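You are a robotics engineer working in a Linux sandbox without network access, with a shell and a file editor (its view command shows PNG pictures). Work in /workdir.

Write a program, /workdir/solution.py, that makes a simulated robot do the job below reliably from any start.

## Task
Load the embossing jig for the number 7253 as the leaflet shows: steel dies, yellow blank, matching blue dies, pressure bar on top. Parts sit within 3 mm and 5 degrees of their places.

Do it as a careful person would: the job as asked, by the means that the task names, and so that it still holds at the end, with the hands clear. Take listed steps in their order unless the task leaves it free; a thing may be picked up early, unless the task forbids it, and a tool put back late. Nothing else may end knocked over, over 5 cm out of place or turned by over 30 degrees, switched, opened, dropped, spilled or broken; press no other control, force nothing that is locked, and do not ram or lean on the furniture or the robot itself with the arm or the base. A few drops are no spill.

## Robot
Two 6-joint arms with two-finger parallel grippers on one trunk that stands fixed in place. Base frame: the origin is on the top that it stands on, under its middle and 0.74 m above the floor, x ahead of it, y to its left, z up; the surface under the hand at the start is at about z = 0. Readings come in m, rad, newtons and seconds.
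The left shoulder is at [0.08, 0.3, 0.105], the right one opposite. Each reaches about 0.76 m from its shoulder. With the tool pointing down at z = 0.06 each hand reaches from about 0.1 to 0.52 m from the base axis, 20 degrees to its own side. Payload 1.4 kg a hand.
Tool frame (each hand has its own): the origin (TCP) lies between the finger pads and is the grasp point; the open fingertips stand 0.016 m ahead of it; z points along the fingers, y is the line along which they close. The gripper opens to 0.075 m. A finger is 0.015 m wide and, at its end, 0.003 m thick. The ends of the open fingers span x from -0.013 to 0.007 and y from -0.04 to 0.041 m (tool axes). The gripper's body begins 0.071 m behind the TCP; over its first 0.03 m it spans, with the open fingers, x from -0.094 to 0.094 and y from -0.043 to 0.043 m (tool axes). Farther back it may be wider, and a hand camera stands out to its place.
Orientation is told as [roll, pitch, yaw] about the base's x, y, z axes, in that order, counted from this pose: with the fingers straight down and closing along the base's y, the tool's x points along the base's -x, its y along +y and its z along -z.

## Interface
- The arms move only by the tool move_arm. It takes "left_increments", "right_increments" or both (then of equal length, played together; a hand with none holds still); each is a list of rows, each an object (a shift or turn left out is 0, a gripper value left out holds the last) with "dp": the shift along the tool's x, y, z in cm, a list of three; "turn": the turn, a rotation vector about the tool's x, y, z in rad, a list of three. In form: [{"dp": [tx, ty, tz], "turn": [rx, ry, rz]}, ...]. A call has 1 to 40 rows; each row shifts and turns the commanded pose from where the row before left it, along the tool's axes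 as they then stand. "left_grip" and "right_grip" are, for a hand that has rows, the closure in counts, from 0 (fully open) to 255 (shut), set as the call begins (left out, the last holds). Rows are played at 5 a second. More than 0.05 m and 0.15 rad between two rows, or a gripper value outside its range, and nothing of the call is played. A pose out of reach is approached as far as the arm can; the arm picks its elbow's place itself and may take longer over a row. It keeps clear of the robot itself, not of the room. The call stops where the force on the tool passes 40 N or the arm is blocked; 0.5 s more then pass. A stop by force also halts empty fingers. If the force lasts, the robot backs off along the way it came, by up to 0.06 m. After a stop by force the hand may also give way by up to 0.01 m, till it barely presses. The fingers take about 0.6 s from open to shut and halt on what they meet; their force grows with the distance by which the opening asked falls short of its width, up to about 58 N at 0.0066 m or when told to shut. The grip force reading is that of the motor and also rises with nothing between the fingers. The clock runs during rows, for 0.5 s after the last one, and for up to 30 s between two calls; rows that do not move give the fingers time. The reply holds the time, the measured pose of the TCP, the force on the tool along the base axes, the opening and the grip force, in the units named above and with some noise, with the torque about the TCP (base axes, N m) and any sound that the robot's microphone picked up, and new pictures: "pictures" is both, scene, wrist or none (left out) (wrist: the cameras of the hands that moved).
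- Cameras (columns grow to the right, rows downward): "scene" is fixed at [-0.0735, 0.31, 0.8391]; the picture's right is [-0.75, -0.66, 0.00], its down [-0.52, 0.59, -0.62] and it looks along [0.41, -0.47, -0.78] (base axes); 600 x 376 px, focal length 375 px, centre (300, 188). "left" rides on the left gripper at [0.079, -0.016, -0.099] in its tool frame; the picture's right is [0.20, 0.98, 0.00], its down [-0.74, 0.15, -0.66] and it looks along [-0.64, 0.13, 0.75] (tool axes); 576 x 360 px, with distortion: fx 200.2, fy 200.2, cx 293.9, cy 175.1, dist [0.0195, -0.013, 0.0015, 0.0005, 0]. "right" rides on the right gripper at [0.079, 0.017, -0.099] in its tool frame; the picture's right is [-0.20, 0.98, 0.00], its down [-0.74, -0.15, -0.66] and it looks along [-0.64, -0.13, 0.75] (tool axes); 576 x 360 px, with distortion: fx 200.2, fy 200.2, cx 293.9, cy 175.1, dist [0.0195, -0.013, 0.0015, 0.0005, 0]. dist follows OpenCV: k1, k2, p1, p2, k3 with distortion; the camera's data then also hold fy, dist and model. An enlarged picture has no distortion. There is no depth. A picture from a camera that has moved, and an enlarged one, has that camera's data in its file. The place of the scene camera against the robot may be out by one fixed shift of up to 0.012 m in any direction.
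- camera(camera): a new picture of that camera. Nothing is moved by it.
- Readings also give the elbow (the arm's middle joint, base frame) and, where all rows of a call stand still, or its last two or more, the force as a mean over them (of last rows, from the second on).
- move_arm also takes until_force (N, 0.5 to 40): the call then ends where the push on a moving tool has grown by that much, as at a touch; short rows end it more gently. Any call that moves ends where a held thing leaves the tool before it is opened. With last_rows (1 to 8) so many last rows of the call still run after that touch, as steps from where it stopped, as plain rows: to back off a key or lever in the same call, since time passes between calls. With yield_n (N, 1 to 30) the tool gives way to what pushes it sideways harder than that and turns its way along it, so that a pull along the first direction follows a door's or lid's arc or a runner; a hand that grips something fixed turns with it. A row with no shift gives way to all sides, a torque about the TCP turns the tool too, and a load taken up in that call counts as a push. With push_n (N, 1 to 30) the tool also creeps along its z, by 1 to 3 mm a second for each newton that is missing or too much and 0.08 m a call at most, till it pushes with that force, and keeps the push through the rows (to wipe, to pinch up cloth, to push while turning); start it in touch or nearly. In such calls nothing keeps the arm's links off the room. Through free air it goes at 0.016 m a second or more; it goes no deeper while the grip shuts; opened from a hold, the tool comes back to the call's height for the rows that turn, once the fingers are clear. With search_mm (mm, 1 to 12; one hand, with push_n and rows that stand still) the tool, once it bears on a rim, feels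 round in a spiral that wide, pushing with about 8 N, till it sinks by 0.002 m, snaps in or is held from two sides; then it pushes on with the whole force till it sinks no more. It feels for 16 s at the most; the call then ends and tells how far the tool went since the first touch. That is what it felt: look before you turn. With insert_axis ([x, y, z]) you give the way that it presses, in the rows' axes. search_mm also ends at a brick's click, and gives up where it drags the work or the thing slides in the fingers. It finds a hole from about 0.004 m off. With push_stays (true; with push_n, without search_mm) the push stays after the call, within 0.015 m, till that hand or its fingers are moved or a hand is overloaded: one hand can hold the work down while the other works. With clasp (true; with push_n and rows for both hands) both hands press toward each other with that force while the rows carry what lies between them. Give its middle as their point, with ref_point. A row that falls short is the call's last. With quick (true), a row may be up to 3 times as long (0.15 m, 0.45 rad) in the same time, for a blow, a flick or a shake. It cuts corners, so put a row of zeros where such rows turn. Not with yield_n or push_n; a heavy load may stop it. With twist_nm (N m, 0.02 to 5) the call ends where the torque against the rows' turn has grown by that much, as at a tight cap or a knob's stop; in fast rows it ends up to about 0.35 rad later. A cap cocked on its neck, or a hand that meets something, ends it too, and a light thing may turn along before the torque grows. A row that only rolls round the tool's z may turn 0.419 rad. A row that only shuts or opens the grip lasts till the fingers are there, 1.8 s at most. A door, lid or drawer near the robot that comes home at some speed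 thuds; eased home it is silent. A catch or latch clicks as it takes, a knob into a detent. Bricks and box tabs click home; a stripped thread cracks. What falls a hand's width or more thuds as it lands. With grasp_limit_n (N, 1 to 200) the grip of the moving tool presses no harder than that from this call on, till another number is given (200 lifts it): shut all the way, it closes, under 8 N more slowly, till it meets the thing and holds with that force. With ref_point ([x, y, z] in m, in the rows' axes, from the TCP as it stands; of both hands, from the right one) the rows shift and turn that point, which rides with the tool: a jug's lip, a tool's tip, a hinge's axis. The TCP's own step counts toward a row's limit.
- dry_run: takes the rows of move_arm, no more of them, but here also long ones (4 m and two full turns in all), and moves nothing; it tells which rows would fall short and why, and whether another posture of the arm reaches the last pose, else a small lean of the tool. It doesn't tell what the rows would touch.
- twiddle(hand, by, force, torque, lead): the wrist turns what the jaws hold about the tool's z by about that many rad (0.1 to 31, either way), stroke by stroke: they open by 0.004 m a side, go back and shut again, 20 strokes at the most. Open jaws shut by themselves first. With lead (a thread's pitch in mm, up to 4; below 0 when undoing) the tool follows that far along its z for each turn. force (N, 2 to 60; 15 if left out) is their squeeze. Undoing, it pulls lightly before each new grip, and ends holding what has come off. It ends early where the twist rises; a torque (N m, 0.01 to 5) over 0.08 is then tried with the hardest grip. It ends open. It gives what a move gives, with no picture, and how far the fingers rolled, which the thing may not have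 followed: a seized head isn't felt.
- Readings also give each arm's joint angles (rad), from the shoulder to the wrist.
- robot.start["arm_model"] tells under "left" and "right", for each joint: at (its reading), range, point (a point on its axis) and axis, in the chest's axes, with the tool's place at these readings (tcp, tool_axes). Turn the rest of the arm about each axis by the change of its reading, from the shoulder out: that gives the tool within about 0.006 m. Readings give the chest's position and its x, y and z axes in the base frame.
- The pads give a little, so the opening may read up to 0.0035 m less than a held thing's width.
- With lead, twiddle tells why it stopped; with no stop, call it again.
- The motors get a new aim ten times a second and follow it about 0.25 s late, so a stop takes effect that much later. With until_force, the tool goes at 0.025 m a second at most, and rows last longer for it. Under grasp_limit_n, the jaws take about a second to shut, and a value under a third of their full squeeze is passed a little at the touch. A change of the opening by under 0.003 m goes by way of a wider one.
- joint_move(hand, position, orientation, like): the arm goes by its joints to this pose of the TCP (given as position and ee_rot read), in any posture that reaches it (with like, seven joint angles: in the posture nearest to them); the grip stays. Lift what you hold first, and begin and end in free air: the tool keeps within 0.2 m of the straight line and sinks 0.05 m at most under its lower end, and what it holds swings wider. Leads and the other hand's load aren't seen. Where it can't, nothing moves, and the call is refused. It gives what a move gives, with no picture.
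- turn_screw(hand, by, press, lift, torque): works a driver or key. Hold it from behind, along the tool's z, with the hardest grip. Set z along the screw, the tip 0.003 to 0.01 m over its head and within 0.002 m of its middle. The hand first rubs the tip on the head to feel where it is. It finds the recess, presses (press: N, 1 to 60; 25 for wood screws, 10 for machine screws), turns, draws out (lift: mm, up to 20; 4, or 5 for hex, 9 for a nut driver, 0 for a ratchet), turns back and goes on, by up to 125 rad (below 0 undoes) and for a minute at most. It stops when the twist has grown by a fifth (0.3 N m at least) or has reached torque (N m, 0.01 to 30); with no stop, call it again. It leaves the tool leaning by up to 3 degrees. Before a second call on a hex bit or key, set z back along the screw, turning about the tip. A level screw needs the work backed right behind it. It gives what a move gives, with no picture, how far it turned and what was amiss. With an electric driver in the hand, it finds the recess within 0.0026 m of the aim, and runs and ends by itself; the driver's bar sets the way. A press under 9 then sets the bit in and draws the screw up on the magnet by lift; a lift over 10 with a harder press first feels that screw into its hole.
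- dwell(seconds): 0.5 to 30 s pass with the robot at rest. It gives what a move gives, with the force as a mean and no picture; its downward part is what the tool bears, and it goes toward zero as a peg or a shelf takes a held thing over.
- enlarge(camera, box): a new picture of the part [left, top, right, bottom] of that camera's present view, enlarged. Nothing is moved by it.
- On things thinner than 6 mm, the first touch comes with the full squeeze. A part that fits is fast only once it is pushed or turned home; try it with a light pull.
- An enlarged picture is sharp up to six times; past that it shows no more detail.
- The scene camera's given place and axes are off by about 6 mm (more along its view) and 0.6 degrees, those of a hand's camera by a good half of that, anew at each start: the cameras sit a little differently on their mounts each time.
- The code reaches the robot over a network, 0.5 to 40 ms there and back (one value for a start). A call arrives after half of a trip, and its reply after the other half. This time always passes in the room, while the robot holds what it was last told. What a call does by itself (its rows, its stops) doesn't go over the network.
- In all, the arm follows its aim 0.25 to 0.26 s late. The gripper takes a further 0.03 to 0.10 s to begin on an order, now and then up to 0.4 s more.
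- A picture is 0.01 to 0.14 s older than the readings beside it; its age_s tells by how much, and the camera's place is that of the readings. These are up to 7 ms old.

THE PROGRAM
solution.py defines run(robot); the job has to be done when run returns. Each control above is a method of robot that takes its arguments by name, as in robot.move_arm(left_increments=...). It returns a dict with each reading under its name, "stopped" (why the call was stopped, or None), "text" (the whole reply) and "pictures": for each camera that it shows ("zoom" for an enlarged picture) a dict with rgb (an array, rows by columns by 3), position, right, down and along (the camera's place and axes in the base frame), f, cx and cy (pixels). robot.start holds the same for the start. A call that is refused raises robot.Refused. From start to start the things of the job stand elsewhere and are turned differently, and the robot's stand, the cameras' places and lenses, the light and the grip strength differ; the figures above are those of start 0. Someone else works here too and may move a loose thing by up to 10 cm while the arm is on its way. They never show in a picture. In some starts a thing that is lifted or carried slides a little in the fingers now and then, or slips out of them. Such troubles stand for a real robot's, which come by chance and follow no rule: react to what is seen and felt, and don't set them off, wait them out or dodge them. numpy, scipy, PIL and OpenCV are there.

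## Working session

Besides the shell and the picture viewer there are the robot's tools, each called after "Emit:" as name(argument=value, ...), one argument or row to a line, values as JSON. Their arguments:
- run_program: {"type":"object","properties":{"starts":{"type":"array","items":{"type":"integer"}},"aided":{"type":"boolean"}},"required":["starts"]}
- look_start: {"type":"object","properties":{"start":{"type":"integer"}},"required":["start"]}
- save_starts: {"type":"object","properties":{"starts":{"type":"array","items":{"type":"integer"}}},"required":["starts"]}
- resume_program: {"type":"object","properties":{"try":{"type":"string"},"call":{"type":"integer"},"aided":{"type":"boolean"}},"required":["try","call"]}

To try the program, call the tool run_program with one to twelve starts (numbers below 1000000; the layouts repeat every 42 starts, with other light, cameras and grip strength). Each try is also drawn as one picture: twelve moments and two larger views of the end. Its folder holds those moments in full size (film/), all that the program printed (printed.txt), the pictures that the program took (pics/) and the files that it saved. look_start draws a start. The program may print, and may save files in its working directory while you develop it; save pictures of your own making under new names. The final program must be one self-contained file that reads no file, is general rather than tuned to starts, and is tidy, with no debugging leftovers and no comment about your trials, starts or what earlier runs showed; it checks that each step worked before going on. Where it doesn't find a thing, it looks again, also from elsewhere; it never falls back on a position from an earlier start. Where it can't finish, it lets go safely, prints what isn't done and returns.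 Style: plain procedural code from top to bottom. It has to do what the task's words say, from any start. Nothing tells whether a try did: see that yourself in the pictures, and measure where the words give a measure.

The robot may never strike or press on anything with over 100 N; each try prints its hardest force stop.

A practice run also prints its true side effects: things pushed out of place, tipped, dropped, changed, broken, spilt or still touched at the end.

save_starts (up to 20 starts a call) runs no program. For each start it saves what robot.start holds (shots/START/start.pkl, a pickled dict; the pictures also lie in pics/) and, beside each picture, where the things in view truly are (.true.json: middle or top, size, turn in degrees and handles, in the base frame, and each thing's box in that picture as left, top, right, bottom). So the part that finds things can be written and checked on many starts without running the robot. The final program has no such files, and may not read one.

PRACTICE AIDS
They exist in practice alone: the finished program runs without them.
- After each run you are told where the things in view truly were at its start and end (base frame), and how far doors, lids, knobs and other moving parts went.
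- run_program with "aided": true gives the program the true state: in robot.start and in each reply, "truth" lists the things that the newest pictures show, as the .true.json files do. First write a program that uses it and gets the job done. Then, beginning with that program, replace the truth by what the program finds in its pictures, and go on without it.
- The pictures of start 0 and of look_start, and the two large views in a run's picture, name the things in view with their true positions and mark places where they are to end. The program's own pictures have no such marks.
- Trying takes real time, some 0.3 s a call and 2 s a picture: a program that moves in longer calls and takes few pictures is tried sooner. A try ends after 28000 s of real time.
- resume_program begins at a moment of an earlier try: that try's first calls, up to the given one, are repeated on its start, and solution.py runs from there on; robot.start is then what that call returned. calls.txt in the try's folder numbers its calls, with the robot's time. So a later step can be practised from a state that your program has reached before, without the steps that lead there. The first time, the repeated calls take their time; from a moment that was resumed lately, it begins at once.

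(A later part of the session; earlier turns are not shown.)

```bash
cd /workdir/dev; wc -l src/*.py; cat src/a_geometry.py src/c_motion.py
```

```text
  208 src/a_geometry.py
  420 src/b_vision.py
  215 src/c_motion.py
  395 src/d_plan.py
  235 src/e_job.py
  333 src/f_run.py
 1806 total
"""Loads the embossing jig: steel dies, yellow blank, blue dies, pressure bar.

The hand cameras find the things and measure their poses by fitting edge models to the pictures. Each part is
picked up, turned or handed over by way of the table where the arms need that, steered over its pins by sight
and lowered. Lengths are in metres, angles in radians, poses are 4 x 4 matrices in the base frame.
"""
from functools import lru_cache
from itertools import product
from types import SimpleNamespace

import cv2
import numpy as np
from scipy.spatial.transform import Rotation

# ---------------------------------------------------------------- the things
# A thing's frame has its origin under its middle. A part's x runs across it and its y along it, toward the top
# of the digit. The jig's x runs along it and its y away from the yellow stripe.

NUMBER, DIES = '7253', ('steel', 'blue')
ORDER = ['steel ' + d for d in NUMBER] + ['blank'] + ['blue ' + d for d in NUMBER] + ['bar']
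SIZE = {'jig': (0.29, 0.1, 0.016), 'steel': (0.032, 0.068, 0.014), 'blue': (0.032, 0.068, 0.014),
        'blank': (0.045, 0.22, 0.001), 'bar': (0.018, 0.26, 0.014)}
COLOUR = {'jig': 'green', 'steel': 'grey', 'blue': 'blue', 'blank': 'yellow', 'bar': 'red'}
SEAT = {'steel': 0.016, 'blank': 0.032, 'blue': 0.033, 'bar': 0.047}
FEET, BATTEN, RELIEF, PIN_TOP, POST_TOP = 0.005, 0.018, 0.002, 0.045, 0.066
# Holes as (y, radius); pins and posts as (x, y, radius, radius of the tip, top).
HOLES = {'steel': [(0.026, 0.00325), (-0.026, 0.00235)], 'blue': [(0.026, 0.00325), (-0.026, 0.00235)],
         'bar': [(0.117, 0.0055), (-0.117, 0.0055)]}
PINS = [(x, y, radius, tip, PIN_TOP) for x in (-0.075, -0.025, 0.025, 0.075)
        for y, radius, tip in ((0.026, 0.0027, 0.0017), (-0.026, 0.00175, 0.001))]
PINS += [(x, 0.0, 0.00465, 0.0032, POST_TOP) for x in (-0.117, 0.117)]
# Outlines of the digits, anticlockwise, in tenths of a millimetre.
DIGITS = {
    '7': """102,149 -102,149 -102,100 45,100 2,33 -32,-29 -53,-94 -58,-149 3,-149 7,-103 18,-57 30,-25 52,21
            102,102""",
    '2': """-57,138 -73,127 -87,111 -97,88 -100,69 -44,65 -35,86 -24,99 -7,105 10,105 23,101 34,91 39,78 39,55
            32,38 23,26 3,6 -51,-38 -90,-84 -104,-109 -104,-149 103,-149 103,-104 -33,-104 -19,-79 9,-54 62,-11
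            86,19 94,34 98,51 97,87 89,109 81,120 65,134 49,142 20,150 -25,148""",
    '5': """-88,149 -98,-16 -42,-16 -33,-7 -18,1 -9,3 15,1 30,-7 39,-18 46,-38 46,-57 38,-82 26,-94 10,-101
            -11,-102 -32,-95 -41,-86 -50,-68 -106,-73 -101,-95 -93,-110 -76,-128 -47,-143 -17,-150 13,-150
            43,-142 71,-127 88,-109 98,-92 105,-69 106,-28 98,1 85,21 73,32 54,43 26,50 -4,49 -41,34 -36,106
            89,106 89,149""",
    '3': """12,150 -24,147 -56,137 -84,113 -93,98 -99,69 -45,65 -37,86 -25,97 -10,103 3,103 23,98 31,90 38,74
            36,49 22,33 8,27 -31,24 -31,-21 7,-21 32,-31 44,-48 45,-69 39,-86 23,-99 -5,-103 -30,-94 -42,-80
            -48,-63 -105,-67 -102,-85 -93,-106 -84,-119 -63,-136 -37,-146 -19,-150 29,-148 59,-139 76,-128
            89,-115 103,-80 104,-59 101,-41 88,-19 76,-9 44,5 76,23 87,36 96,63 96,83 84,115 67,132 45,143"""}
DIGITS = {d: np.array([p.split(',') for p in text.split()], float) / 1e4 for d, text in DIGITS.items()}

# ---------------------------------------------------------------- the arms
# Joints: turn of the base, shoulder, elbow, wrist pitch, wrist side tilt, roll.

HANDS = ('left', 'right')
SIDE = {'left': 1, 'right': -1}
BASE = {hand: np.array([0.06, 0.3 * SIDE[hand], 0.105]) for hand in HANDS}
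SHOULDER, UPPER_ARM, FOREARM, KINK, WRIST = 0.02, 0.264, np.hypot(0.245, 0.06), np.arctan2(0.06, 0.245), 0.074
TOOL = np.array([0.044, 0.0, 0.1663])
LIMITS = np.array([[-2.58, 2.58], [-1.536, 2.059], [KINK + 0.15, 3.054], [-1.536, 1.536], [-1.535, 1.535],
                   [-2.059, 2.059]])
DOWN = np.diag([-1.0, 1.0, -1.0])
FRICTION = np.radians([0.08, 0.42, 0.45, 0.17, 0.14, 0.15])
OPEN = 0.075


def rotation(vector):
    return cv2.Rodrigues(np.asarray(vector, float).reshape(3, 1))[0]


def turn_of(matrix):
    return Rotation.from_matrix(matrix[:3, :3]).as_rotvec()


def rx(angle):
    return rotation([angle, 0, 0])


def ry(angle):
    return rotation([0, angle, 0])


def rz(angle):
    return rotation([0, 0, angle])


def pose(axes=np.eye(3), place=(0, 0, 0)):
    result = np.eye(4)
    result[:3, :3], result[:3, 3] = axes, place
    return result


def inverse(frame):
    return pose(frame[:3, :3].T, -frame[:3, :3].T @ frame[:3, 3])


def apply(frame, points):
    return np.asarray(points, float) @ frame[:3, :3].T + frame[:3, 3]


def shifted(frame, shift):
    return pose(frame[:3, :3], frame[:3, 3] + shift)


def raised(frame, height):
    return shifted(frame, [0, 0, height])


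def distance(a, b):
    return np.linalg.norm(a[:3, 3] - b[:3, 3])


def yaw_of(frame):
    return np.arctan2(frame[1, 0], frame[0, 0])


def tilt_of(frame):
    return np.arccos(np.clip(frame[2, 2], -1, 1))


def lying(x, y, z, yaw):
    return pose(rz(yaw), [x, y, z])


def wrap(angle):
    return (angle + np.pi) % (2 * np.pi) - np.pi


def unit(vectors):
    return vectors / (np.linalg.norm(vectors, axis=-1, keepdims=True) + 1e-12)


def ramp(value, zero, one):
    return np.clip((value - zero) / (one - zero), 0, 1)


def kind_of(name):
    return name.split()[0]


def corners(name, margin=0.0):
    width, length, height = SIZE[kind_of(name)]
    return np.array(list(product((-width / 2 - margin, width / 2 + margin),
                                 (-length / 2 - margin, length / 2 + margin), (0, height))))


def middle_of(name):
    return pose(place=[0, 0, SIZE[kind_of(name)][2] / 2])


def flips(name, frame):
    """The four poses of a part that fill the same box."""
    return [frame @ middle_of(name) @ pose(np.diag(signs)) @ inverse(middle_of(name))
            for signs in ((1, 1, 1), (-1, -1, 1), (1, -1, -1), (-1, 1, -1))]


def face_up(frame):
    """Which face of a thing at this pose is uppermost: 1, 2, 3 for its x, y, z, below zero for the opposite ones."""
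    axis = int(abs(frame[2, :3]).argmax())
    return (axis + 1) * int(np.sign(frame[2, axis]))


@lru_cache(None)
def stance(name, face):
    """A frame like a thing's own, and its size in it, for the thing standing with this face up."""
    size, up = np.array(SIZE[kind_of(name)]), np.eye(3)[abs(face) - 1] * np.sign(face)
    across = np.eye(3)[0 if abs(face) == 3 else 2]
    axes = np.c_[across, np.cross(up, across), up]
    return pose(axes, middle_of(name)[:3, 3] - up * size[abs(face) - 1] / 2), abs(size @ axes)


def foot_of(name, frame):
    return frame @ stance(name, face_up(frame))[0]


def settled(name, frame, z):
    """The pose at which a thing stands level, at height z, on the face that is lowest now."""
    foot = foot_of(name, frame)
    return lying(*foot[:2, 3], z, yaw_of(foot)) @ inverse(foot) @ frame


def slots(name):
    """The poses in the jig's frame that are right for a part."""
    kind = kind_of(name)
    if kind in DIES:
        return [lying(0.05 * (NUMBER.index(name[-1]) - 1.5), 0, SEAT[kind], 0)]
    return [lying(0, -0.0004 if kind == 'blank' else 0, SEAT[kind], yaw) for yaw in (np.pi / 2, -np.pi / 2)]


def forward(hand, joints):
    base, shoulder, elbow, wrist, side, roll = joints
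    forearm, pitch = shoulder + elbow - KINK, shoulder + elbow + wrist - np.pi
    out = SHOULDER + UPPER_ARM * np.sin(shoulder) + FOREARM * np.sin(forearm) - WRIST * np.sin(pitch)
    up = UPPER_ARM * np.cos(shoulder) + FOREARM * np.cos(forearm) - WRIST * np.cos(pitch)
    axes = rz(base) @ ry(pitch) @ rx(side) @ rz(roll) @ DOWN
    return pose(axes, BASE[hand] + [out * np.cos(base), out * np.sin(base), up] + axes @ TOOL)


def joints_for(hand, tool):
    """The joints for a tool pose; beyond its reach the arm is stretched toward it."""
    wrist = tool[:3, 3] - tool[:3, :3] @ TOOL - BASE[hand]
    base = np.arctan2(wrist[1], wrist[0])
    axes = rz(-base) @ tool[:3, :3] @ DOWN
    side, pitch = -np.arcsin(np.clip(axes[1, 2], -1, 1)), np.arctan2(axes[0, 2], axes[2, 2])
    out, up = np.hypot(wrist[0], wrist[1]) - SHOULDER + WRIST * np.sin(pitch), wrist[2] + WRIST * np.cos(pitch)
    bend = np.arccos(np.clip((out ** 2 + up ** 2 - UPPER_ARM ** 2 - FOREARM ** 2) / (2 * UPPER_ARM * FOREARM), -1, 1))
    shoulder = np.arctan2(out, up) - np.arctan2(FOREARM * np.sin(bend), UPPER_ARM + FOREARM * np.cos(bend))
    return np.array([base, shoulder, bend + KINK, np.pi + pitch - shoulder - bend - KINK, side,
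                     np.arctan2(axes[1, 0], axes[1, 1])])


# ---------------------------------------------------------------- the robot's state

# The model holds for each arm six joint offsets, two rates of sag and a shift, then the jig's x, y and yaw.
ARM_GUESS = [0, -0.005, 0.008, 0, 0, 0, 0.015, -0.003, 0, 0, -0.003]
ARM_DOUBT = [0.012, 0.012, 0.015, 0.035, 0.035, 0.04, 0.006, 0.005, 0.003, 0.003, 0.003]


class Trouble(Exception):
    """A step has not worked."""


def read_pose(reading, hand):
    return pose(Rotation.from_euler('xyz', reading[hand + '_ee_rot']).as_matrix() @ DOWN, reading[hand + '_position'])


def first_model(start):
    """The first guess at the model and its covariance. At the start the fingertips are read about right."""
    mix = np.eye(25)
    for first, hand in zip((0, 11), HANDS):
        tool = read_pose(start, hand)
        mix[first + 8:first + 11, first:first + 8] = np.transpose(
            [(tool - true_pose(1e-5 * e, hand, joints_for(hand, tool)))[:3, 3] for e in np.eye(25)[first:first + 8]]) / 1e-5
    return mix @ (ARM_GUESS * 2 + [0, 0, 0]), mix @ np.diag(np.square(ARM_DOUBT * 2 + [1, 1, 3])) @ mix.T


def new_bot(robot):
    """All that the program knows. traces holds the last known poses of the things that are missing."""
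    start = robot.start
    bot = SimpleNamespace(robot=robot, reading=start, arms={}, lenses={}, things={}, traces={}, loaded={}, held=None,
                          tried=[], duds=[], floor=np.zeros(FLOOR.shape[:2], np.float32))
    bot.model, bot.doubt = first_model(start)
    for camera, picture in start['pictures'].items():
        bot.lenses[camera] = SimpleNamespace(pose=picture_pose(picture), f=picture['f'], cast=np.zeros(2),
                                             centre=np.array([picture['cx'], picture['cy']]),
                                             size=np.array(picture['rgb'].shape[1::-1]))
    for hand in HANDS:
        tool = read_pose(start, hand)
        bot.arms[hand] = SimpleNamespace(command=tool, side=np.zeros(6), trim=np.zeros(6), parked=False,
                                         mount=inverse(tool) @ bot.lenses[hand].pose)
    return bot


def forget(bot, name):
    bot.traces[name] = bot.things.pop(name)


def joint_errors(model, hand, joints):
    """How far the true joints are from their readings: fixed offsets, and the sag under the arm's weight."""
    errors = model[11 * HANDS.index(hand):]
    forearm = FOREARM * np.sin(joints[1] + joints[2] - KINK)
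    return errors[:6] + [0, errors[6] * (2 * UPPER_ARM * np.sin(joints[1]) + forearm), errors[7] * forearm, 0, 0, 0]


def arm_shift(model, hand):
    return model[11 * HANDS.index(hand):][8:11]


def true_pose(model, hand, joints):
    return shifted(forward(hand, joints + joint_errors(model, hand, joints)), arm_shift(model, hand))


def read_joints(bot, hand):
    return joints_for(hand, read_pose(bot.reading, hand))


def tool_pose(bot, hand):
    return true_pose(bot.model, hand, read_joints(bot, hand))


def motor_joints(bot, hand, tool):
    joints = joints_for(hand, shifted(tool, -arm_shift(bot.model, hand)))
    return joints - joint_errors(bot.model, hand, joints)


def radius_of(hand, frame):
    return np.linalg.norm(frame[:2, 3] - BASE[hand][:2])


def at_radius(hand, frame, radius):
    return shifted(frame, unit(np.r_[frame[:2, 3] - BASE[hand][:2], 0]) * (radius - radius_of(hand, frame)))


def leeway(bot, hand, tool):
    """The angle by which the joints, read and true, keep off their limits; below zero the pose is out of reach."""
    read, true = motor_joints(bot, hand, tool), joints_for(hand, at_radius(hand, tool, radius_of(hand, tool) + 0.003))
    least = joints_for(hand, shifted(tool, -arm_shift(bot.model, hand)))[2] - LIMITS[2, 0]
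    return min(least, np.min([read - LIMITS[:, 0], LIMITS[:, 1] - read]),
               np.min([true - LIMITS[:, 0], LIMITS[:, 1] - true]) + 0.035)


def opening(bot, hand):
    return bot.reading[hand + '_gripper_width']


def learn(bot, hand, name, found, z):
    """Corrects the model by the sight of a thing that lies level at height z; the jig also keeps its place.

    Returns the thing's pose under the corrected model.
    """
    joints, in_tool = read_joints(bot, hand), inverse(tool_pose(bot, hand)) @ found.pose

    def misfit(model):
        frame = true_pose(model, hand, joints) @ in_tool
        return np.r_[frame[:2, 3] - model[-3:-1], frame[2, 3] - z, -frame[1, 2], frame[0, 2],
                     wrap(yaw_of(frame) - model[-1])]

    used = list(range(6)) if name == 'jig' else [2, 3, 4]
    noise = (4 * found.error + np.diag(np.square([0.0013] * 3 + [0.006] * 3)))[np.ix_(used, used)]
    slopes = np.transpose([misfit(bot.model + 1e-5 * e) - misfit(bot.model) for e in np.eye(25)])[used] / 1e-5
    error = misfit(bot.model)[used]

    def surprise():
        return error @ np.linalg.solve(slopes @ bot.doubt @ slopes.T + noise, error)

    if name == 'jig' and surprise() > 25:
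        bot.doubt[-3:, -3:] += np.eye(3)
    if surprise() < 40:
        gain = bot.doubt @ slopes.T @ np.linalg.inv(slopes @ bot.doubt @ slopes.T + noise)
        bot.model, bot.doubt = bot.model - gain @ error, bot.doubt - gain @ slopes @ bot.doubt
        bot.doubt += np.diag(np.square(([0.0004] * 8 + [0.0001] * 3) * 2 + [0.0003, 0.0003, 0.001]))
    return tool_pose(bot, hand) @ in_tool


def look(bot, camera, points=None):
    """A new view from a camera: all that it sees, or enlarged so that it just shows these points."""
    lens = bot.lenses[camera]
    if camera in HANDS:
        lens.pose = tool_pose(bot, camera) @ bot.arms[camera].mount
    middle, half = lens.size / 2, lens.size / 2
    if points is not None:
        pixels = np.clip(project(lens, points), 0, lens.size)
        half = half * np.clip((np.ptp(pixels, axis=0) / lens.size).max(), 1 / 6, 1)
        middle = np.clip((pixels.min(0) + pixels.max(0)) / 2, half, lens.size - half)
    box = [int(value) for value in np.round([*(middle - half), *(middle + half)])]
    view = make_view(bot.robot.enlarge(camera=camera, box=box)['pictures']['zoom'], lens.pose, lens.cast)
    view.clear[:3], view.clear[-3:], view.clear[:, :3], view.clear[:, -3:] = 0, 0, 0, 0
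    if camera in HANDS:
        cover_hand(view, tool_pose(bot, camera), opening(bot, camera))
    return view


# ---------------------------------------------------------------- moving

def between(start, goal, step, angle):
    """Poses along the straight way to the goal, the goal included."""
    shift, turn = goal[:3, 3] - start[:3, 3], turn_of(inverse(start) @ goal)
    count = max(1, int(np.ceil(max(np.linalg.norm(shift) / step, np.linalg.norm(turn) / angle))))
    return [pose(start[:3, :3] @ rotation(turn * s), start[:3, 3] + shift * s) for s in np.arange(1, count + 1) / count]


def row_to(start, goal):
    step = inverse(start) @ goal
    return {'dp': (100 * step[:3, 3]).tolist(), 'turn': turn_of(step).tolist()}


def play(bot, hand, rows, width=None, **options):
    if width is not None:
        options[hand + '_grip'] = int(round(255 * (1 - np.clip(width, 0, OPEN) / OPEN)))
    bot.arms[hand].parked = False
    for first in range(0, len(rows), 40):
        bot.reading = bot.robot.move_arm(**{hand + '_increments': rows[first:first + 40]}, **options)
        if bot.reading['stopped']:
            bot.arms[hand].command = read_pose(bot.reading, hand)
            raise Trouble(f"the {hand} arm was stopped: {bot.reading['stopped']}")


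def move(bot, hand, goals, width=None, step=0.03, rest=1, free=True):
    """Takes the tool through the goals, leading each joint by its friction. In free air it learns what else lags."""
    arm, here, last, rows = bot.arms[hand], tool_pose(bot, hand), read_joints(bot, hand), []
    for goal in goals:
        for frame in between(here, goal, step, 0.12):
            wanted = motor_joints(bot, hand, frame)
            arm.side, last = np.clip(arm.side + (wanted - last) / 0.0015, -1, 1), wanted
            for command in between(arm.command, forward(hand, wanted + arm.trim + FRICTION * arm.side), 0.045, 0.145):
                rows.append(row_to(arm.command, command))
                arm.command = command
        here = goal
    play(bot, hand, rows + [{}] * rest, width)
    if free:
        if distance(tool_pose(bot, hand), here) > 0.025:
            arm.command, arm.trim = read_pose(bot.reading, hand), np.zeros(6)
            raise Trouble(f'the {hand} arm has not got to its goal')
        arm.trim = np.clip(arm.trim + 0.7 * (last - read_joints(bot, hand)), -0.04, 0.04)


def lower(bot, hand, goal, step, up=(0, 0, 1)):
    """Comes down on a line through the goal step by step, so that friction keeps each joint on one side."""
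    height = max(tool_pose(bot, hand)[2, 3] - goal[2, 3], 0)
    for rest in np.linspace(height, 0, int(np.ceil(height / step)) + 1)[1:]:
        if tool_pose(bot, hand)[2, 3] - goal[2, 3] > rest + 0.0005:
            move(bot, hand, [shifted(goal, np.multiply(up, rest / up[2]))], step=0.012)


def sink(bot, hand, goal):
    """Goes down toward the goal until it is there or rests on something, pressing only lightly."""
    lead = 0.008
    while lead < 0.015:
        height = tool_pose(bot, hand)[2, 3] - goal[2, 3]
        if height < 0.002:
            return
        move(bot, hand, [raised(goal, max(height - lead, 0.007 - lead))], step=0.003, rest=2, free=False)
        if tool_pose(bot, hand)[2, 3] - goal[2, 3] > height - 0.0015:
            lead += 0.005


def lift(bot, hand, height):
    """Raises the hand, straight up as far as the arm reaches."""
    here = tool_pose(bot, hand)
    move(bot, hand, [within_reach(bot, hand, raised(here, height * s)) for s in (0.1, 0.4, 0.7, 1)], step=0.008)


def grip(bot, hand, width, **options):
    play(bot, hand, [{}] * 5, width, **options)
```

```bash
cd /workdir/dev; cat src/d_plan.py
```

```text
# ---------------------------------------------------------------- keeping clear

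CELL = 0.004
FLOOR = ground((0.4, 0), (0.6, 1.0), CELL, 0)
GRIPPER = np.array([*product(np.linspace(-0.094, 0.03, 9), np.linspace(-0.045, 0.045, 7), [-0.071]),
                    *product((0.048, 0.064, 0.08, 0.096), np.linspace(-0.034, 0.034, 5), [-0.083])])
WRIST_MOTOR = np.array([*product((-0.1, -0.065), (-0.03, 0, 0.03), (-0.03, 0.03))])


def cells(points):
    return np.clip(np.round((points[..., :2] - FLOOR[0, 0, :2]) / CELL).astype(np.int32), 0,
                   np.array(FLOOR.shape[1::-1], np.int32) - 1)


def stamp(heights, points, height):
    area = cv2.fillConvexPoly(np.zeros(heights.shape, np.uint8), cv2.convexHull(cells(points)), 1) > 0
    heights[area] = np.maximum(heights[area], height)


def map_floor(bot, views):
    """The heights of all that is not part of the job: low things, the white leaflet, the wall behind the table."""
    table, white = (np.max([cv2.morphologyEx(np.uint8(overhead(view, view.maps[colour], FLOOR) > 0.5),
                                             cv2.MORPH_OPEN, disc(least)) for view in views], 0)
                    for colour, least in (('table', 7), ('white', 1)))
    for name, frame in bot.things.items():
        stamp(table, apply(frame, corners(name, 0.014)), 1)
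    other = cv2.morphologyEx(1 - table, cv2.MORPH_OPEN, disc(5))
    sheet = cv2.morphologyEx(other & white, cv2.MORPH_CLOSE, disc(13)) & other & (FLOOR[..., 0] > 0.2)
    sheet = cv2.dilate(cv2.morphologyEx(sheet, cv2.MORPH_OPEN, disc(23)), disc(61)) & other
    depth = CELL * cv2.distanceTransform(cv2.morphologyEx(sheet, cv2.MORPH_OPEN, disc(15)), cv2.DIST_L2, 3)
    bot.floor = np.float32(np.maximum(0.028 * other, np.minimum(3 * depth, 0.27)))
    labels = cv2.connectedComponents(table)[1]
    top = np.zeros(table.shape)
    stamp(top, FLOOR[labels == 1 + np.bincount(labels.ravel())[1:].argmax()], 1)
    bot.floor[np.maximum.accumulate(top, axis=1) > top] = 1
    for place, radius, height in ((BASE['left'], 0.04, 0.15), (BASE['right'], 0.04, 0.15), (np.zeros(3), 0.03, 0.6)):
        bot.floor[np.linalg.norm(FLOOR[..., :2] - place[:2], axis=2) < radius] = height


def obstacles(bot, without, margin):
    """A map of the heights of all things but these, each widened by the margin."""
    heights = bot.floor.copy()
    frames = {name: frame for name, frame in bot.things.items() if name not in without}
    if 'jig' in frames:
        frames.update({name: frames['jig'] @ seat for name, seat in bot.loaded.items()})
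        for x, y, radius, _, top in PINS:
            stamp(heights, apply(frames['jig'], np.c_[rectangle(radius, radius) + [x, y], np.zeros(4)]), FEET + top)
    for name, frame in frames.items():
        box = apply(frame, corners(name))
        stamp(heights, box, box[:, 2].max() + RELIEF)
    return cv2.dilate(heights, disc(2 * round(margin / CELL) + 1))


def hand_points(hand, tool, width):
    """Points on the fingers, the gripper's body, the camera and the motor that stands out from the wrist."""
    sections = [(0.013, -0.006, 0.003, 0.003), (0.0, -0.013, 0.009, 0.007), (-0.02, -0.02, 0.015, 0.014),
                (-0.045, -0.035, 0.022, 0.025)]
    fingers = [(x, side * (width / 2 + y), z) for z, back, front, thick in sections
               for side in (-1, 1) for x in (back, (back + front) / 2, front) for y in (0, thick)]
    wrist = forward(hand, joints_for(hand, tool) * [1, 1, 1, 1, 0, 0])
    return np.vstack([apply(tool, fingers), apply(tool, GRIPPER), apply(wrist, WRIST_MOTOR - TOOL)])


def part_points(name):
    width, length, _ = SIZE[kind_of(name)]
    return np.vstack([*ground((0, 0), (width / 2, length / 2), min(width / 4, 0.009), 0), corners(name)])


def value_at(image, points):
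    at = cells(points)
    return image[at[..., 1], at[..., 0]]


def clearance(heights, points):
    return (points[:, 2] - value_at(heights, points)).min()


def within_reach(bot, hand, frame):
    """The pose, drawn toward the arm's base as far as it takes."""
    for pull in np.arange(0, 0.2, 0.005):
        nearer = at_radius(hand, frame, radius_of(hand, frame) - pull)
        if leeway(bot, hand, nearer) > 0.03:
            return nearer
    return frame


def levelled(tool, held):
    """The tool's pose, tilted so that the part that it holds is level."""
    up = (tool @ held)[:3, 2]
    return pose(rotation(unit(np.cross(up, [0, 0, 1])) * np.arccos(np.clip(up[2], -1, 1))) @ tool[:3, :3], tool[:3, 3])


def upper_hull(values):
    hull = []
    for i, value in enumerate(values):
        while len(hull) > 1 and ((values[hull[-1]] - values[hull[-2]]) * (i - hull[-2])
                                 <= (value - values[hull[-2]]) * (hull[-1] - hull[-2])):
            hull.pop()
        hull.append(i)
    return np.interp(np.arange(len(values)), hull, values[hull])


def by_joints(hand, first, last):
    count = 2 + int(np.max(abs(last - first) * [25, 25, 25, 15, 15, 10]))
    return [forward(hand, first + s * (last - first)) for s in np.linspace(0, 1, count)]


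def route(bot, hand, start, goal, width, name=None, held=None):
    """Poses that take the hand, and a part held level, over the obstacles and no higher; None if there is no way."""
    load = np.zeros((0, 3)) if name is None else apply(held, part_points(name))
    swing = by_joints(hand, joints_for(hand, start), joints_for(hand, goal))
    if name is not None and tilt_of(goal @ held) < 0.1:
        swing = [levelled(frame, held) for frame in swing]
    for margin, aside in ((0.02, 0.012), (0.012, 0.008), (0.005, 0.004)):
        heights = obstacles(bot, [name], aside)
        for widest in (1.0, 0.48, 0.42, 0.36, 0.3, 0.24):
            arc = [at_radius(hand, frame, np.clip(radius_of(hand, frame), 0.17, widest)) for frame in swing]
            path = [start] + between(start, arc[0], 0.012, 0.1) + arc[1:] + between(arc[-1], goal, 0.012, 0.1)
            z = np.array([frame[2, 3] for frame in path])
            lowest = z + margin - [clearance(heights, np.vstack([hand_points(hand, frame, width), apply(frame, load)]))
                                   for frame in path]
            lifts = np.maximum(upper_hull(lowest) - z, 0)
            path = [raised(frame, lift) for frame, lift in zip(path, lifts)]
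            if max(lifts[0], lifts[-1]) < 0.07 and all(leeway(bot, hand, frame) > 0.012 for frame in path[1:]):
                return path + [goal]
    return None


def thinned(path, step):
    """The path with poses about a step apart, slower and with a halt at either end."""
    kept = [path[0], path[0]]
    for i, frame in enumerate(path[1:-2], 1):
        stride = step * min(1, 0.3 + 0.15 * min(i, len(path) - 2 - i))
        if distance(kept[-1], frame) > stride or np.linalg.norm(turn_of(inverse(kept[-1]) @ frame)) > 3.5 * stride:
            kept.append(frame)
    return kept + [path[-2], path[-2], path[-1]]


def clear_of_robot(bot, hand, path):
    """Whether the robot itself lets the arm follow a path, even a little nearer to its base."""
    path = [path[i] for i in np.unique(np.linspace(0, len(path) - 1, 20).astype(int))]
    path = [at_radius(hand, frame, radius_of(hand, frame) - 0.012 * (radius_of(hand, frame) < 0.17)) for frame in path]
    poses = [bot.arms[hand].command] + [forward(hand, motor_joints(bot, hand, frame)) for frame in path]
    reply = bot.robot.dry_run(**{hand + '_increments': [row_to(a, b) for a, b in zip(poses, poses[1:])]})
    return 'fall short' not in reply['text']


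def drawn_in(base, roll=0.0):
    """A high posture close to the arm's base."""
    return np.array([base, -0.45, 1.75, 1.45, 0, roll])


def way_to(bot, hand, goal, width):
    """The route from where the hand is, with what it holds. A parked arm turns toward the goal before it reaches out."""
    load = (bot.held.name, bot.held.pose) if bot.held and bot.held.hand == hand else ()
    lead = [tool_pose(bot, hand)]
    if bot.arms[hand].parked:
        lead = by_joints(hand, joints_for(hand, lead[0]), drawn_in(joints_for(hand, goal)[0]))
    path = route(bot, hand, lead[-1], goal, max(opening(bot, hand), width or 0), *load)
    return path and lead[:-1] + path


def travel(bot, hand, goal, width=None):
    path = way_to(bot, hand, goal, width)
    if path is None:
        raise Trouble(f'the {hand} arm has no clear way')
    bot.arms[hand].trim = np.clip(bot.arms[hand].trim, -0.015, 0.015)
    move(bot, hand, thinned(path, 0.016 if bot.held else 0.022), width, step=0.04)


def swing_to(bot, hand, joints):
    """Goes to a posture high above all things by way of the joints; an empty hand opens."""
    start, width = read_joints(bot, hand), None if bot.held and bot.held.hand == hand else OPEN
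    path = [start + s * (joints - start) for s in np.linspace(0, 1, 2 + int(8 * abs(joints - start).max()))]
    move(bot, hand, [true_pose(bot.model, hand, q) for q in path[1:]], width, step=0.04, rest=2)


def rise(bot, hand):
    """Draws the hand in and lifts it above all things."""
    if tool_pose(bot, hand)[2, 3] < 0.2 or radius_of(hand, tool_pose(bot, hand)) > 0.3:
        travel(bot, hand, forward(hand, drawn_in(*read_joints(bot, hand)[[0, 5]])))


def park(bot, hand):
    """Takes a hand out of the other one's way and view."""
    if not bot.arms[hand].parked:
        rise(bot, hand)
        swing_to(bot, hand, drawn_in(1.1 * SIDE[hand]))
        bot.arms[hand].parked = True


def other_hand(hand):
    return HANDS[1 - HANDS.index(hand)]


# ---------------------------------------------------------------- choosing grasps and places

FINGERTIP, FINGERTIP_RADIUS, HOVER = np.array([-0.002, 0, 0.009]), 0.007, 0.016


@lru_cache(None)
def grasps(kind, face):
    """The ways to hold a part that has this face up: the tool's pose in the part's frame and how wide it opens.

    The blank is held off its middle, so that the camera sees its end, and the bar tilted so that it sees a hole.
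    A snug grasp opens less, for narrow places; a shallow one takes the blank from the bare table.
    """
    foot, (width, length, height) = stance(kind, face)
    die, shifts, found = kind in DIES, {'blank': [0.05], 'bar': [-0.004]}.get(kind, [0, 0.018]), []
    for quarter, pitch, lean, skew, shift, snug, shallow in product(
            (1, 3, 0, 2) if die else (1, 3), (0, 10, -10, 20, -20, 28, 35, -35, 40, 44), (0, 6, -6, 12, -12),
            (0, 15, -15, 30, -30) if die else (0,), shifts, (0, 1), (0, 1) if kind == 'blank' else (0,)):
        across, aside = quarter % 2 == 1, shift - shifts[0]
        if (not across and (skew or aside or lean)) or ((snug or shallow) and (skew or lean)):
            continue
        span = width / np.cos(np.radians(skew)) + 0.02 * np.tan(np.radians(abs(skew))) if across else length
        wide, slant = min(span + (0.009 if snug else 0.013 if lean else 0.02), OPEN), np.sin(np.radians(abs(lean)))
        low = max(0.003, 0.0005 + slant * wide / 2, height / 2 - FINGERTIP_RADIUS) + 0.003 * snug
        if kind == 'blank':
            low = -0.001 if shallow else -0.005 - slant * span / 2
        heading = rz(quarter * np.pi / 2)
        axes = heading @ rz(np.radians(skew)) @ rx(np.radians(lean)) @ ry(-np.radians(pitch)) @ DOWN
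        tool = foot @ pose(axes, heading @ [-shift, 0, low + FINGERTIP_RADIUS] - axes @ FINGERTIP)
        cost = ((pitch + 2) / 18) ** 2 + abs(lean) / 3 + abs(skew) / 6 + aside / 0.005 + 7 * snug
        cost += (0 if across else 2) + (kind == 'bar') * 3 * ramp(pitch, 10, -10)
        found.append(SimpleNamespace(cost=cost, tool=tool, wide=wide, span=width if across else length, up=foot[:3, 2],
                                     shallow=shallow,
                                     square=face == 3 and not (skew or aside or (lean and kind != 'blank'))))
    return found


def laying(name, held):
    """(cost, pose as it is let go, pose at rest) for putting a held part down with its top as far up as can be.

    A die that was found on its side is tilted till it falls flat; one found upside down is stood on its side.
    """
    for cost, face, slack in ((0, 3, 0.87), (15, 1, 0.28), (15, -1, 0.28), (30, -3, 0.3), (30, 2, 0.1), (30, -2, 0.1)):
        rest = inverse(stance(name, face)[0])
        tool = rest @ inverse(held)
        pitch = np.arctan2(tool[2, 0], -tool[2, 2])
        excess = pitch - np.clip(pitch, -0.72, 0.72)
        if abs(tool[2, 1]) < 0.4 and abs(excess) < slack:
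            tilted = tool @ pose(ry(-excess)) @ held
            box = apply(tilted, corners(name))
            return cost + 8 * abs(excess) * (1 + 4 * (face != 3)), shifted(tilted, -np.r_[box.mean(0)[:2], box[:, 2].min()]), rest
    return 60, np.eye(4), np.eye(4)


def tops_for(name):
    """The heights at which a part passes the tops of posts or pins on its way down."""
    return {'bar': [POST_TOP], 'blank': [POST_TOP, PIN_TOP]}.get(name, [PIN_TOP])


def in_jig(name, slot, held):
    """The tool's pose in the jig's frame that seats the part. The blank goes in with the fingertips level."""
    if name == 'blank':
        lean = np.arctan2(held[1, 2], held[1, 0])
        lean = lean - np.pi * round(lean / np.pi)
        slot = raised(slot, SIZE['blank'][0] / 2 * abs(np.sin(lean))) @ pose(ry(lean))
    return slot @ inverse(held)


def slot_for(bot, hand, name, held, spare=0.04):
    """(cost, slot) for the best way to put a part that is held so into the jig, or None."""
    options = []
    for slot in slots(name):
        seated = in_jig(name, slot, held)
        if abs(seated[0 if kind_of(name) in DIES else 1, 1]) < 0.97 or seated[2, 2] > -np.cos(0.53):
            continue
        tool = bot.things['jig'] @ seated
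        room = min(leeway(bot, hand, raised(tool, up)) for up in (0, tops_for(name)[0] - slot[2, 3] + HOVER))
        if room > spare and clearance(bot.floor, hand_points(hand, tool, 0.04)) > 0.005:
            options.append((0.1 / room + 2 * ramp(radius_of(hand, tool), 0.2, 0.12), slot))
    return min(options, key=lambda option: option[0], default=None)


def pick_cost(bot, hand, name, frame, grasp, heights):
    """What it costs to take a part at this pose with this grasp, or None where that can't be done."""
    tool = frame @ grasp.tool
    room = leeway(bot, hand, tool)
    if room < 0.025 or leeway(bot, hand, raised(tool, 0.022)) < 0.015:
        return None
    if name == 'blank' and grasp.shallow != (apply(frame, grasp.tool[:3, 3] * [1, 1, 0])[2] < 0.007):
        return None
    points = hand_points(hand, tool, grasp.wide)
    overlap = np.maximum(value_at(heights, points) - points[:, 2] - 0.002 * (points[:, 2] < 0.02), 0)
    if overlap.max() > 0.03:
        return None
    used = sum(name == other and hand == arm and grasp is tried for other, arm, tried in bot.tried)
    return (grasp.cost + 0.05 / room + 2 * ramp(radius_of(hand, tool), 0.2, 0.12) + 3 * used
            + (20 + 500 * overlap.max() + 200 * overlap.sum() if overlap.any() else 0))


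def direct_grasps(bot, name):
    """(cost, hand, grasp, slot) for the grasps with which a hand can put the part into the jig."""
    found = []
    for hand, grasp in product(HANDS, grasps(kind_of(name), 3)):
        place = slot_for(bot, hand, name, inverse(grasp.tool)) if grasp.square else None
        if place:
            found.append((place[0], hand, grasp, place[1]))
    return found


def resting_places(bot, hand, name, held):
    """Free places on the table for a held part, best first by how well it can be taken from there to the jig."""
    wide, near = obstacles(bot, [name], 0.022), obstacles(bot, [name], 0.004)
    _, tilted, rest = laying(name, held)
    onward = direct_grasps(bot, name) if face_up(rest) == 3 else [
        (laying(name, inverse(grasp.tool))[0], arm, grasp, None)
        for arm, grasp in product(HANDS, grasps(kind_of(name), face_up(rest)))]
    onward.sort(key=lambda way: way[0] + way[2].cost)
    onward = [way for arm in HANDS for way in [way for way in onward if way[1] == arm][:6]]
    footprint, hold, places = part_points(name), tilted @ inverse(held), []
    for x, y, yaw in product(np.arange(0.14, 0.58, 0.03), np.arange(-0.6, 0.61, 0.03), np.arange(12) * np.pi / 6):
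        frame = lying(x, y, 0, yaw)
        tool = frame @ hold
        if not 0.2 < radius_of(hand, frame) < 0.56 or clearance(wide, apply(frame, footprint)) < 0:
            continue
        if leeway(bot, hand, raised(tool, 0.04)) < 0.06 or leeway(bot, hand, tool) < 0.06:
            continue
        if clearance(near, hand_points(hand, raised(tool, 0.004), 0.06)) < 0:
            continue
        costs = [(cost, pick_cost(bot, arm, name, frame @ rest, grasp, near)) for cost, arm, grasp, _ in onward
                 if radius_of(arm, frame) < 0.58]
        cost = min([a + b for a, b in costs if b is not None], default=90)
        places.append((cost + 3 * distance(frame, bot.things[name]) + 2 * distance(frame, bot.things['jig']), frame))
    return [frame for _, frame in sorted(places, key=lambda place: place[0])]


def over_slot(bot, name, slot, held, height=None):
    """The tool's pose that holds the part over its slot at a height in the jig's frame, or clear of the pins."""
    height = tops_for(name)[0] + HOVER if height is None else height
    return raised(bot.things['jig'] @ in_jig(name, slot, held), height - slot[2, 3])


def viewpoint(bot, hand, name, grasp):
    """A pose above a grasp from which the camera sees the whole part."""
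    tool = raised(bot.things[name] @ grasp.tool, 0.04 if kind_of(name) in DIES else 0.07)
    if kind_of(name) not in DIES:
        ahead = unit(tool[:3, 0] * [1, 1, 0])
        beyond = apply(inverse(tool) @ bot.things[name], corners(name))[:, 0].max() - 0.04
        tool = shifted(tool, ahead * max(beyond, 0) / (ahead @ tool[:3, 0]))
    gap = clearance(obstacles(bot, [], 0.008), hand_points(hand, tool, grasp.wide))
    return within_reach(bot, hand, raised(tool, np.clip(0.01 - gap, 0, 0.04)))


def choose_grasp(bot, name):
    """(hand, grasp) to take a part straight on to the jig if that is easy, else by way of the table; or None."""
    frame, heights, options = bot.things[name], obstacles(bot, [name], 0.004), []
    direct = {(hand, id(grasp)): (cost, slot) for cost, hand, grasp, slot in direct_grasps(bot, name)}
    for hand, grasp in product(HANDS, grasps(kind_of(name), face_up(frame))):
        cost = pick_cost(bot, hand, name, frame, grasp, heights) if radius_of(hand, frame) < 0.75 else None
        if cost is not None:
            detour = (40 if name == 'blank' else 6) + laying(name, inverse(grasp.tool))[0]
            onward, slot = direct.get((hand, id(grasp)), (detour, None))
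            options.append((cost + onward, hand, grasp, slot))
    for _, hand, grasp, slot in sorted(options, key=lambda option: option[0])[:40]:
        tool, held = frame @ grasp.tool, inverse(grasp.tool)
        above = within_reach(bot, hand, raised(tool, 0.04))
        if slot is not None and not route(bot, hand, above, over_slot(bot, name, slot, held), grasp.span, name, held):
            continue
        path = way_to(bot, hand, viewpoint(bot, hand, name, grasp), grasp.wide)
        if path:
            park(bot, other_hand(hand))
            if clear_of_robot(bot, hand, path + [tool]):
                return hand, grasp
    return None


def choose_slide(bot, name):
    """(hand, tool's pose, shift) to slide a die to a better place with the shut fingertips on its top, or None."""
    frame, heights, options = bot.things[name], obstacles(bot, [name], 0.004), []
    room = CELL * cv2.distanceTransform(np.uint8(heights == 0), cv2.DIST_L2, 3)
    top = apply(foot_of(name, frame), [0, 0, stance(name, face_up(frame))[1][2]])
    for hand, angle, length in product(HANDS, np.arange(24) * np.pi / 12, (0.04, 0.07, 0.1, 0.13, 0.16)):
        shift = length * rz(angle)[:, 0]
        swept = np.vstack([apply(frame, part_points(name)) + s * shift for s in np.linspace(0.1, 1, 16)])
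        if radius_of(hand, frame) < 0.76 and value_at(heights, swept).max() == 0:
            options.append((abs(radius_of(hand, shifted(frame, shift)) - 0.4) + 0.2 * length
                            - min(value_at(room, top + shift), 0.07), hand, shift))
    for _, hand, shift in sorted(options, key=lambda option: option[0])[:30]:
        bearing = np.arctan2(*(top - BASE[hand])[1::-1])
        for tilt, roll in product(np.arange(0.1, 1.15, 0.1), (np.pi / 2, -np.pi / 2)):
            axes = rz(bearing) @ ry(-tilt) @ rz(roll) @ DOWN
            tool = pose(axes, top - axes @ [0, 0, 0.015])
            path = [raised(tool, 0.04)] + [shifted(tool, s * shift) for s in np.linspace(0, 1, 9)]
            if all(leeway(bot, hand, at_radius(hand, step, radius_of(hand, step) + 0.008)) > 0.04
                   and clearance(heights, hand_points(hand, step, 0)) > 0.005 for step in path):
                park(bot, other_hand(hand))
                way = way_to(bot, hand, path[0], 0)
                if way and clear_of_robot(bot, hand, way + path):
                    return hand, tool, shift
    return None
```

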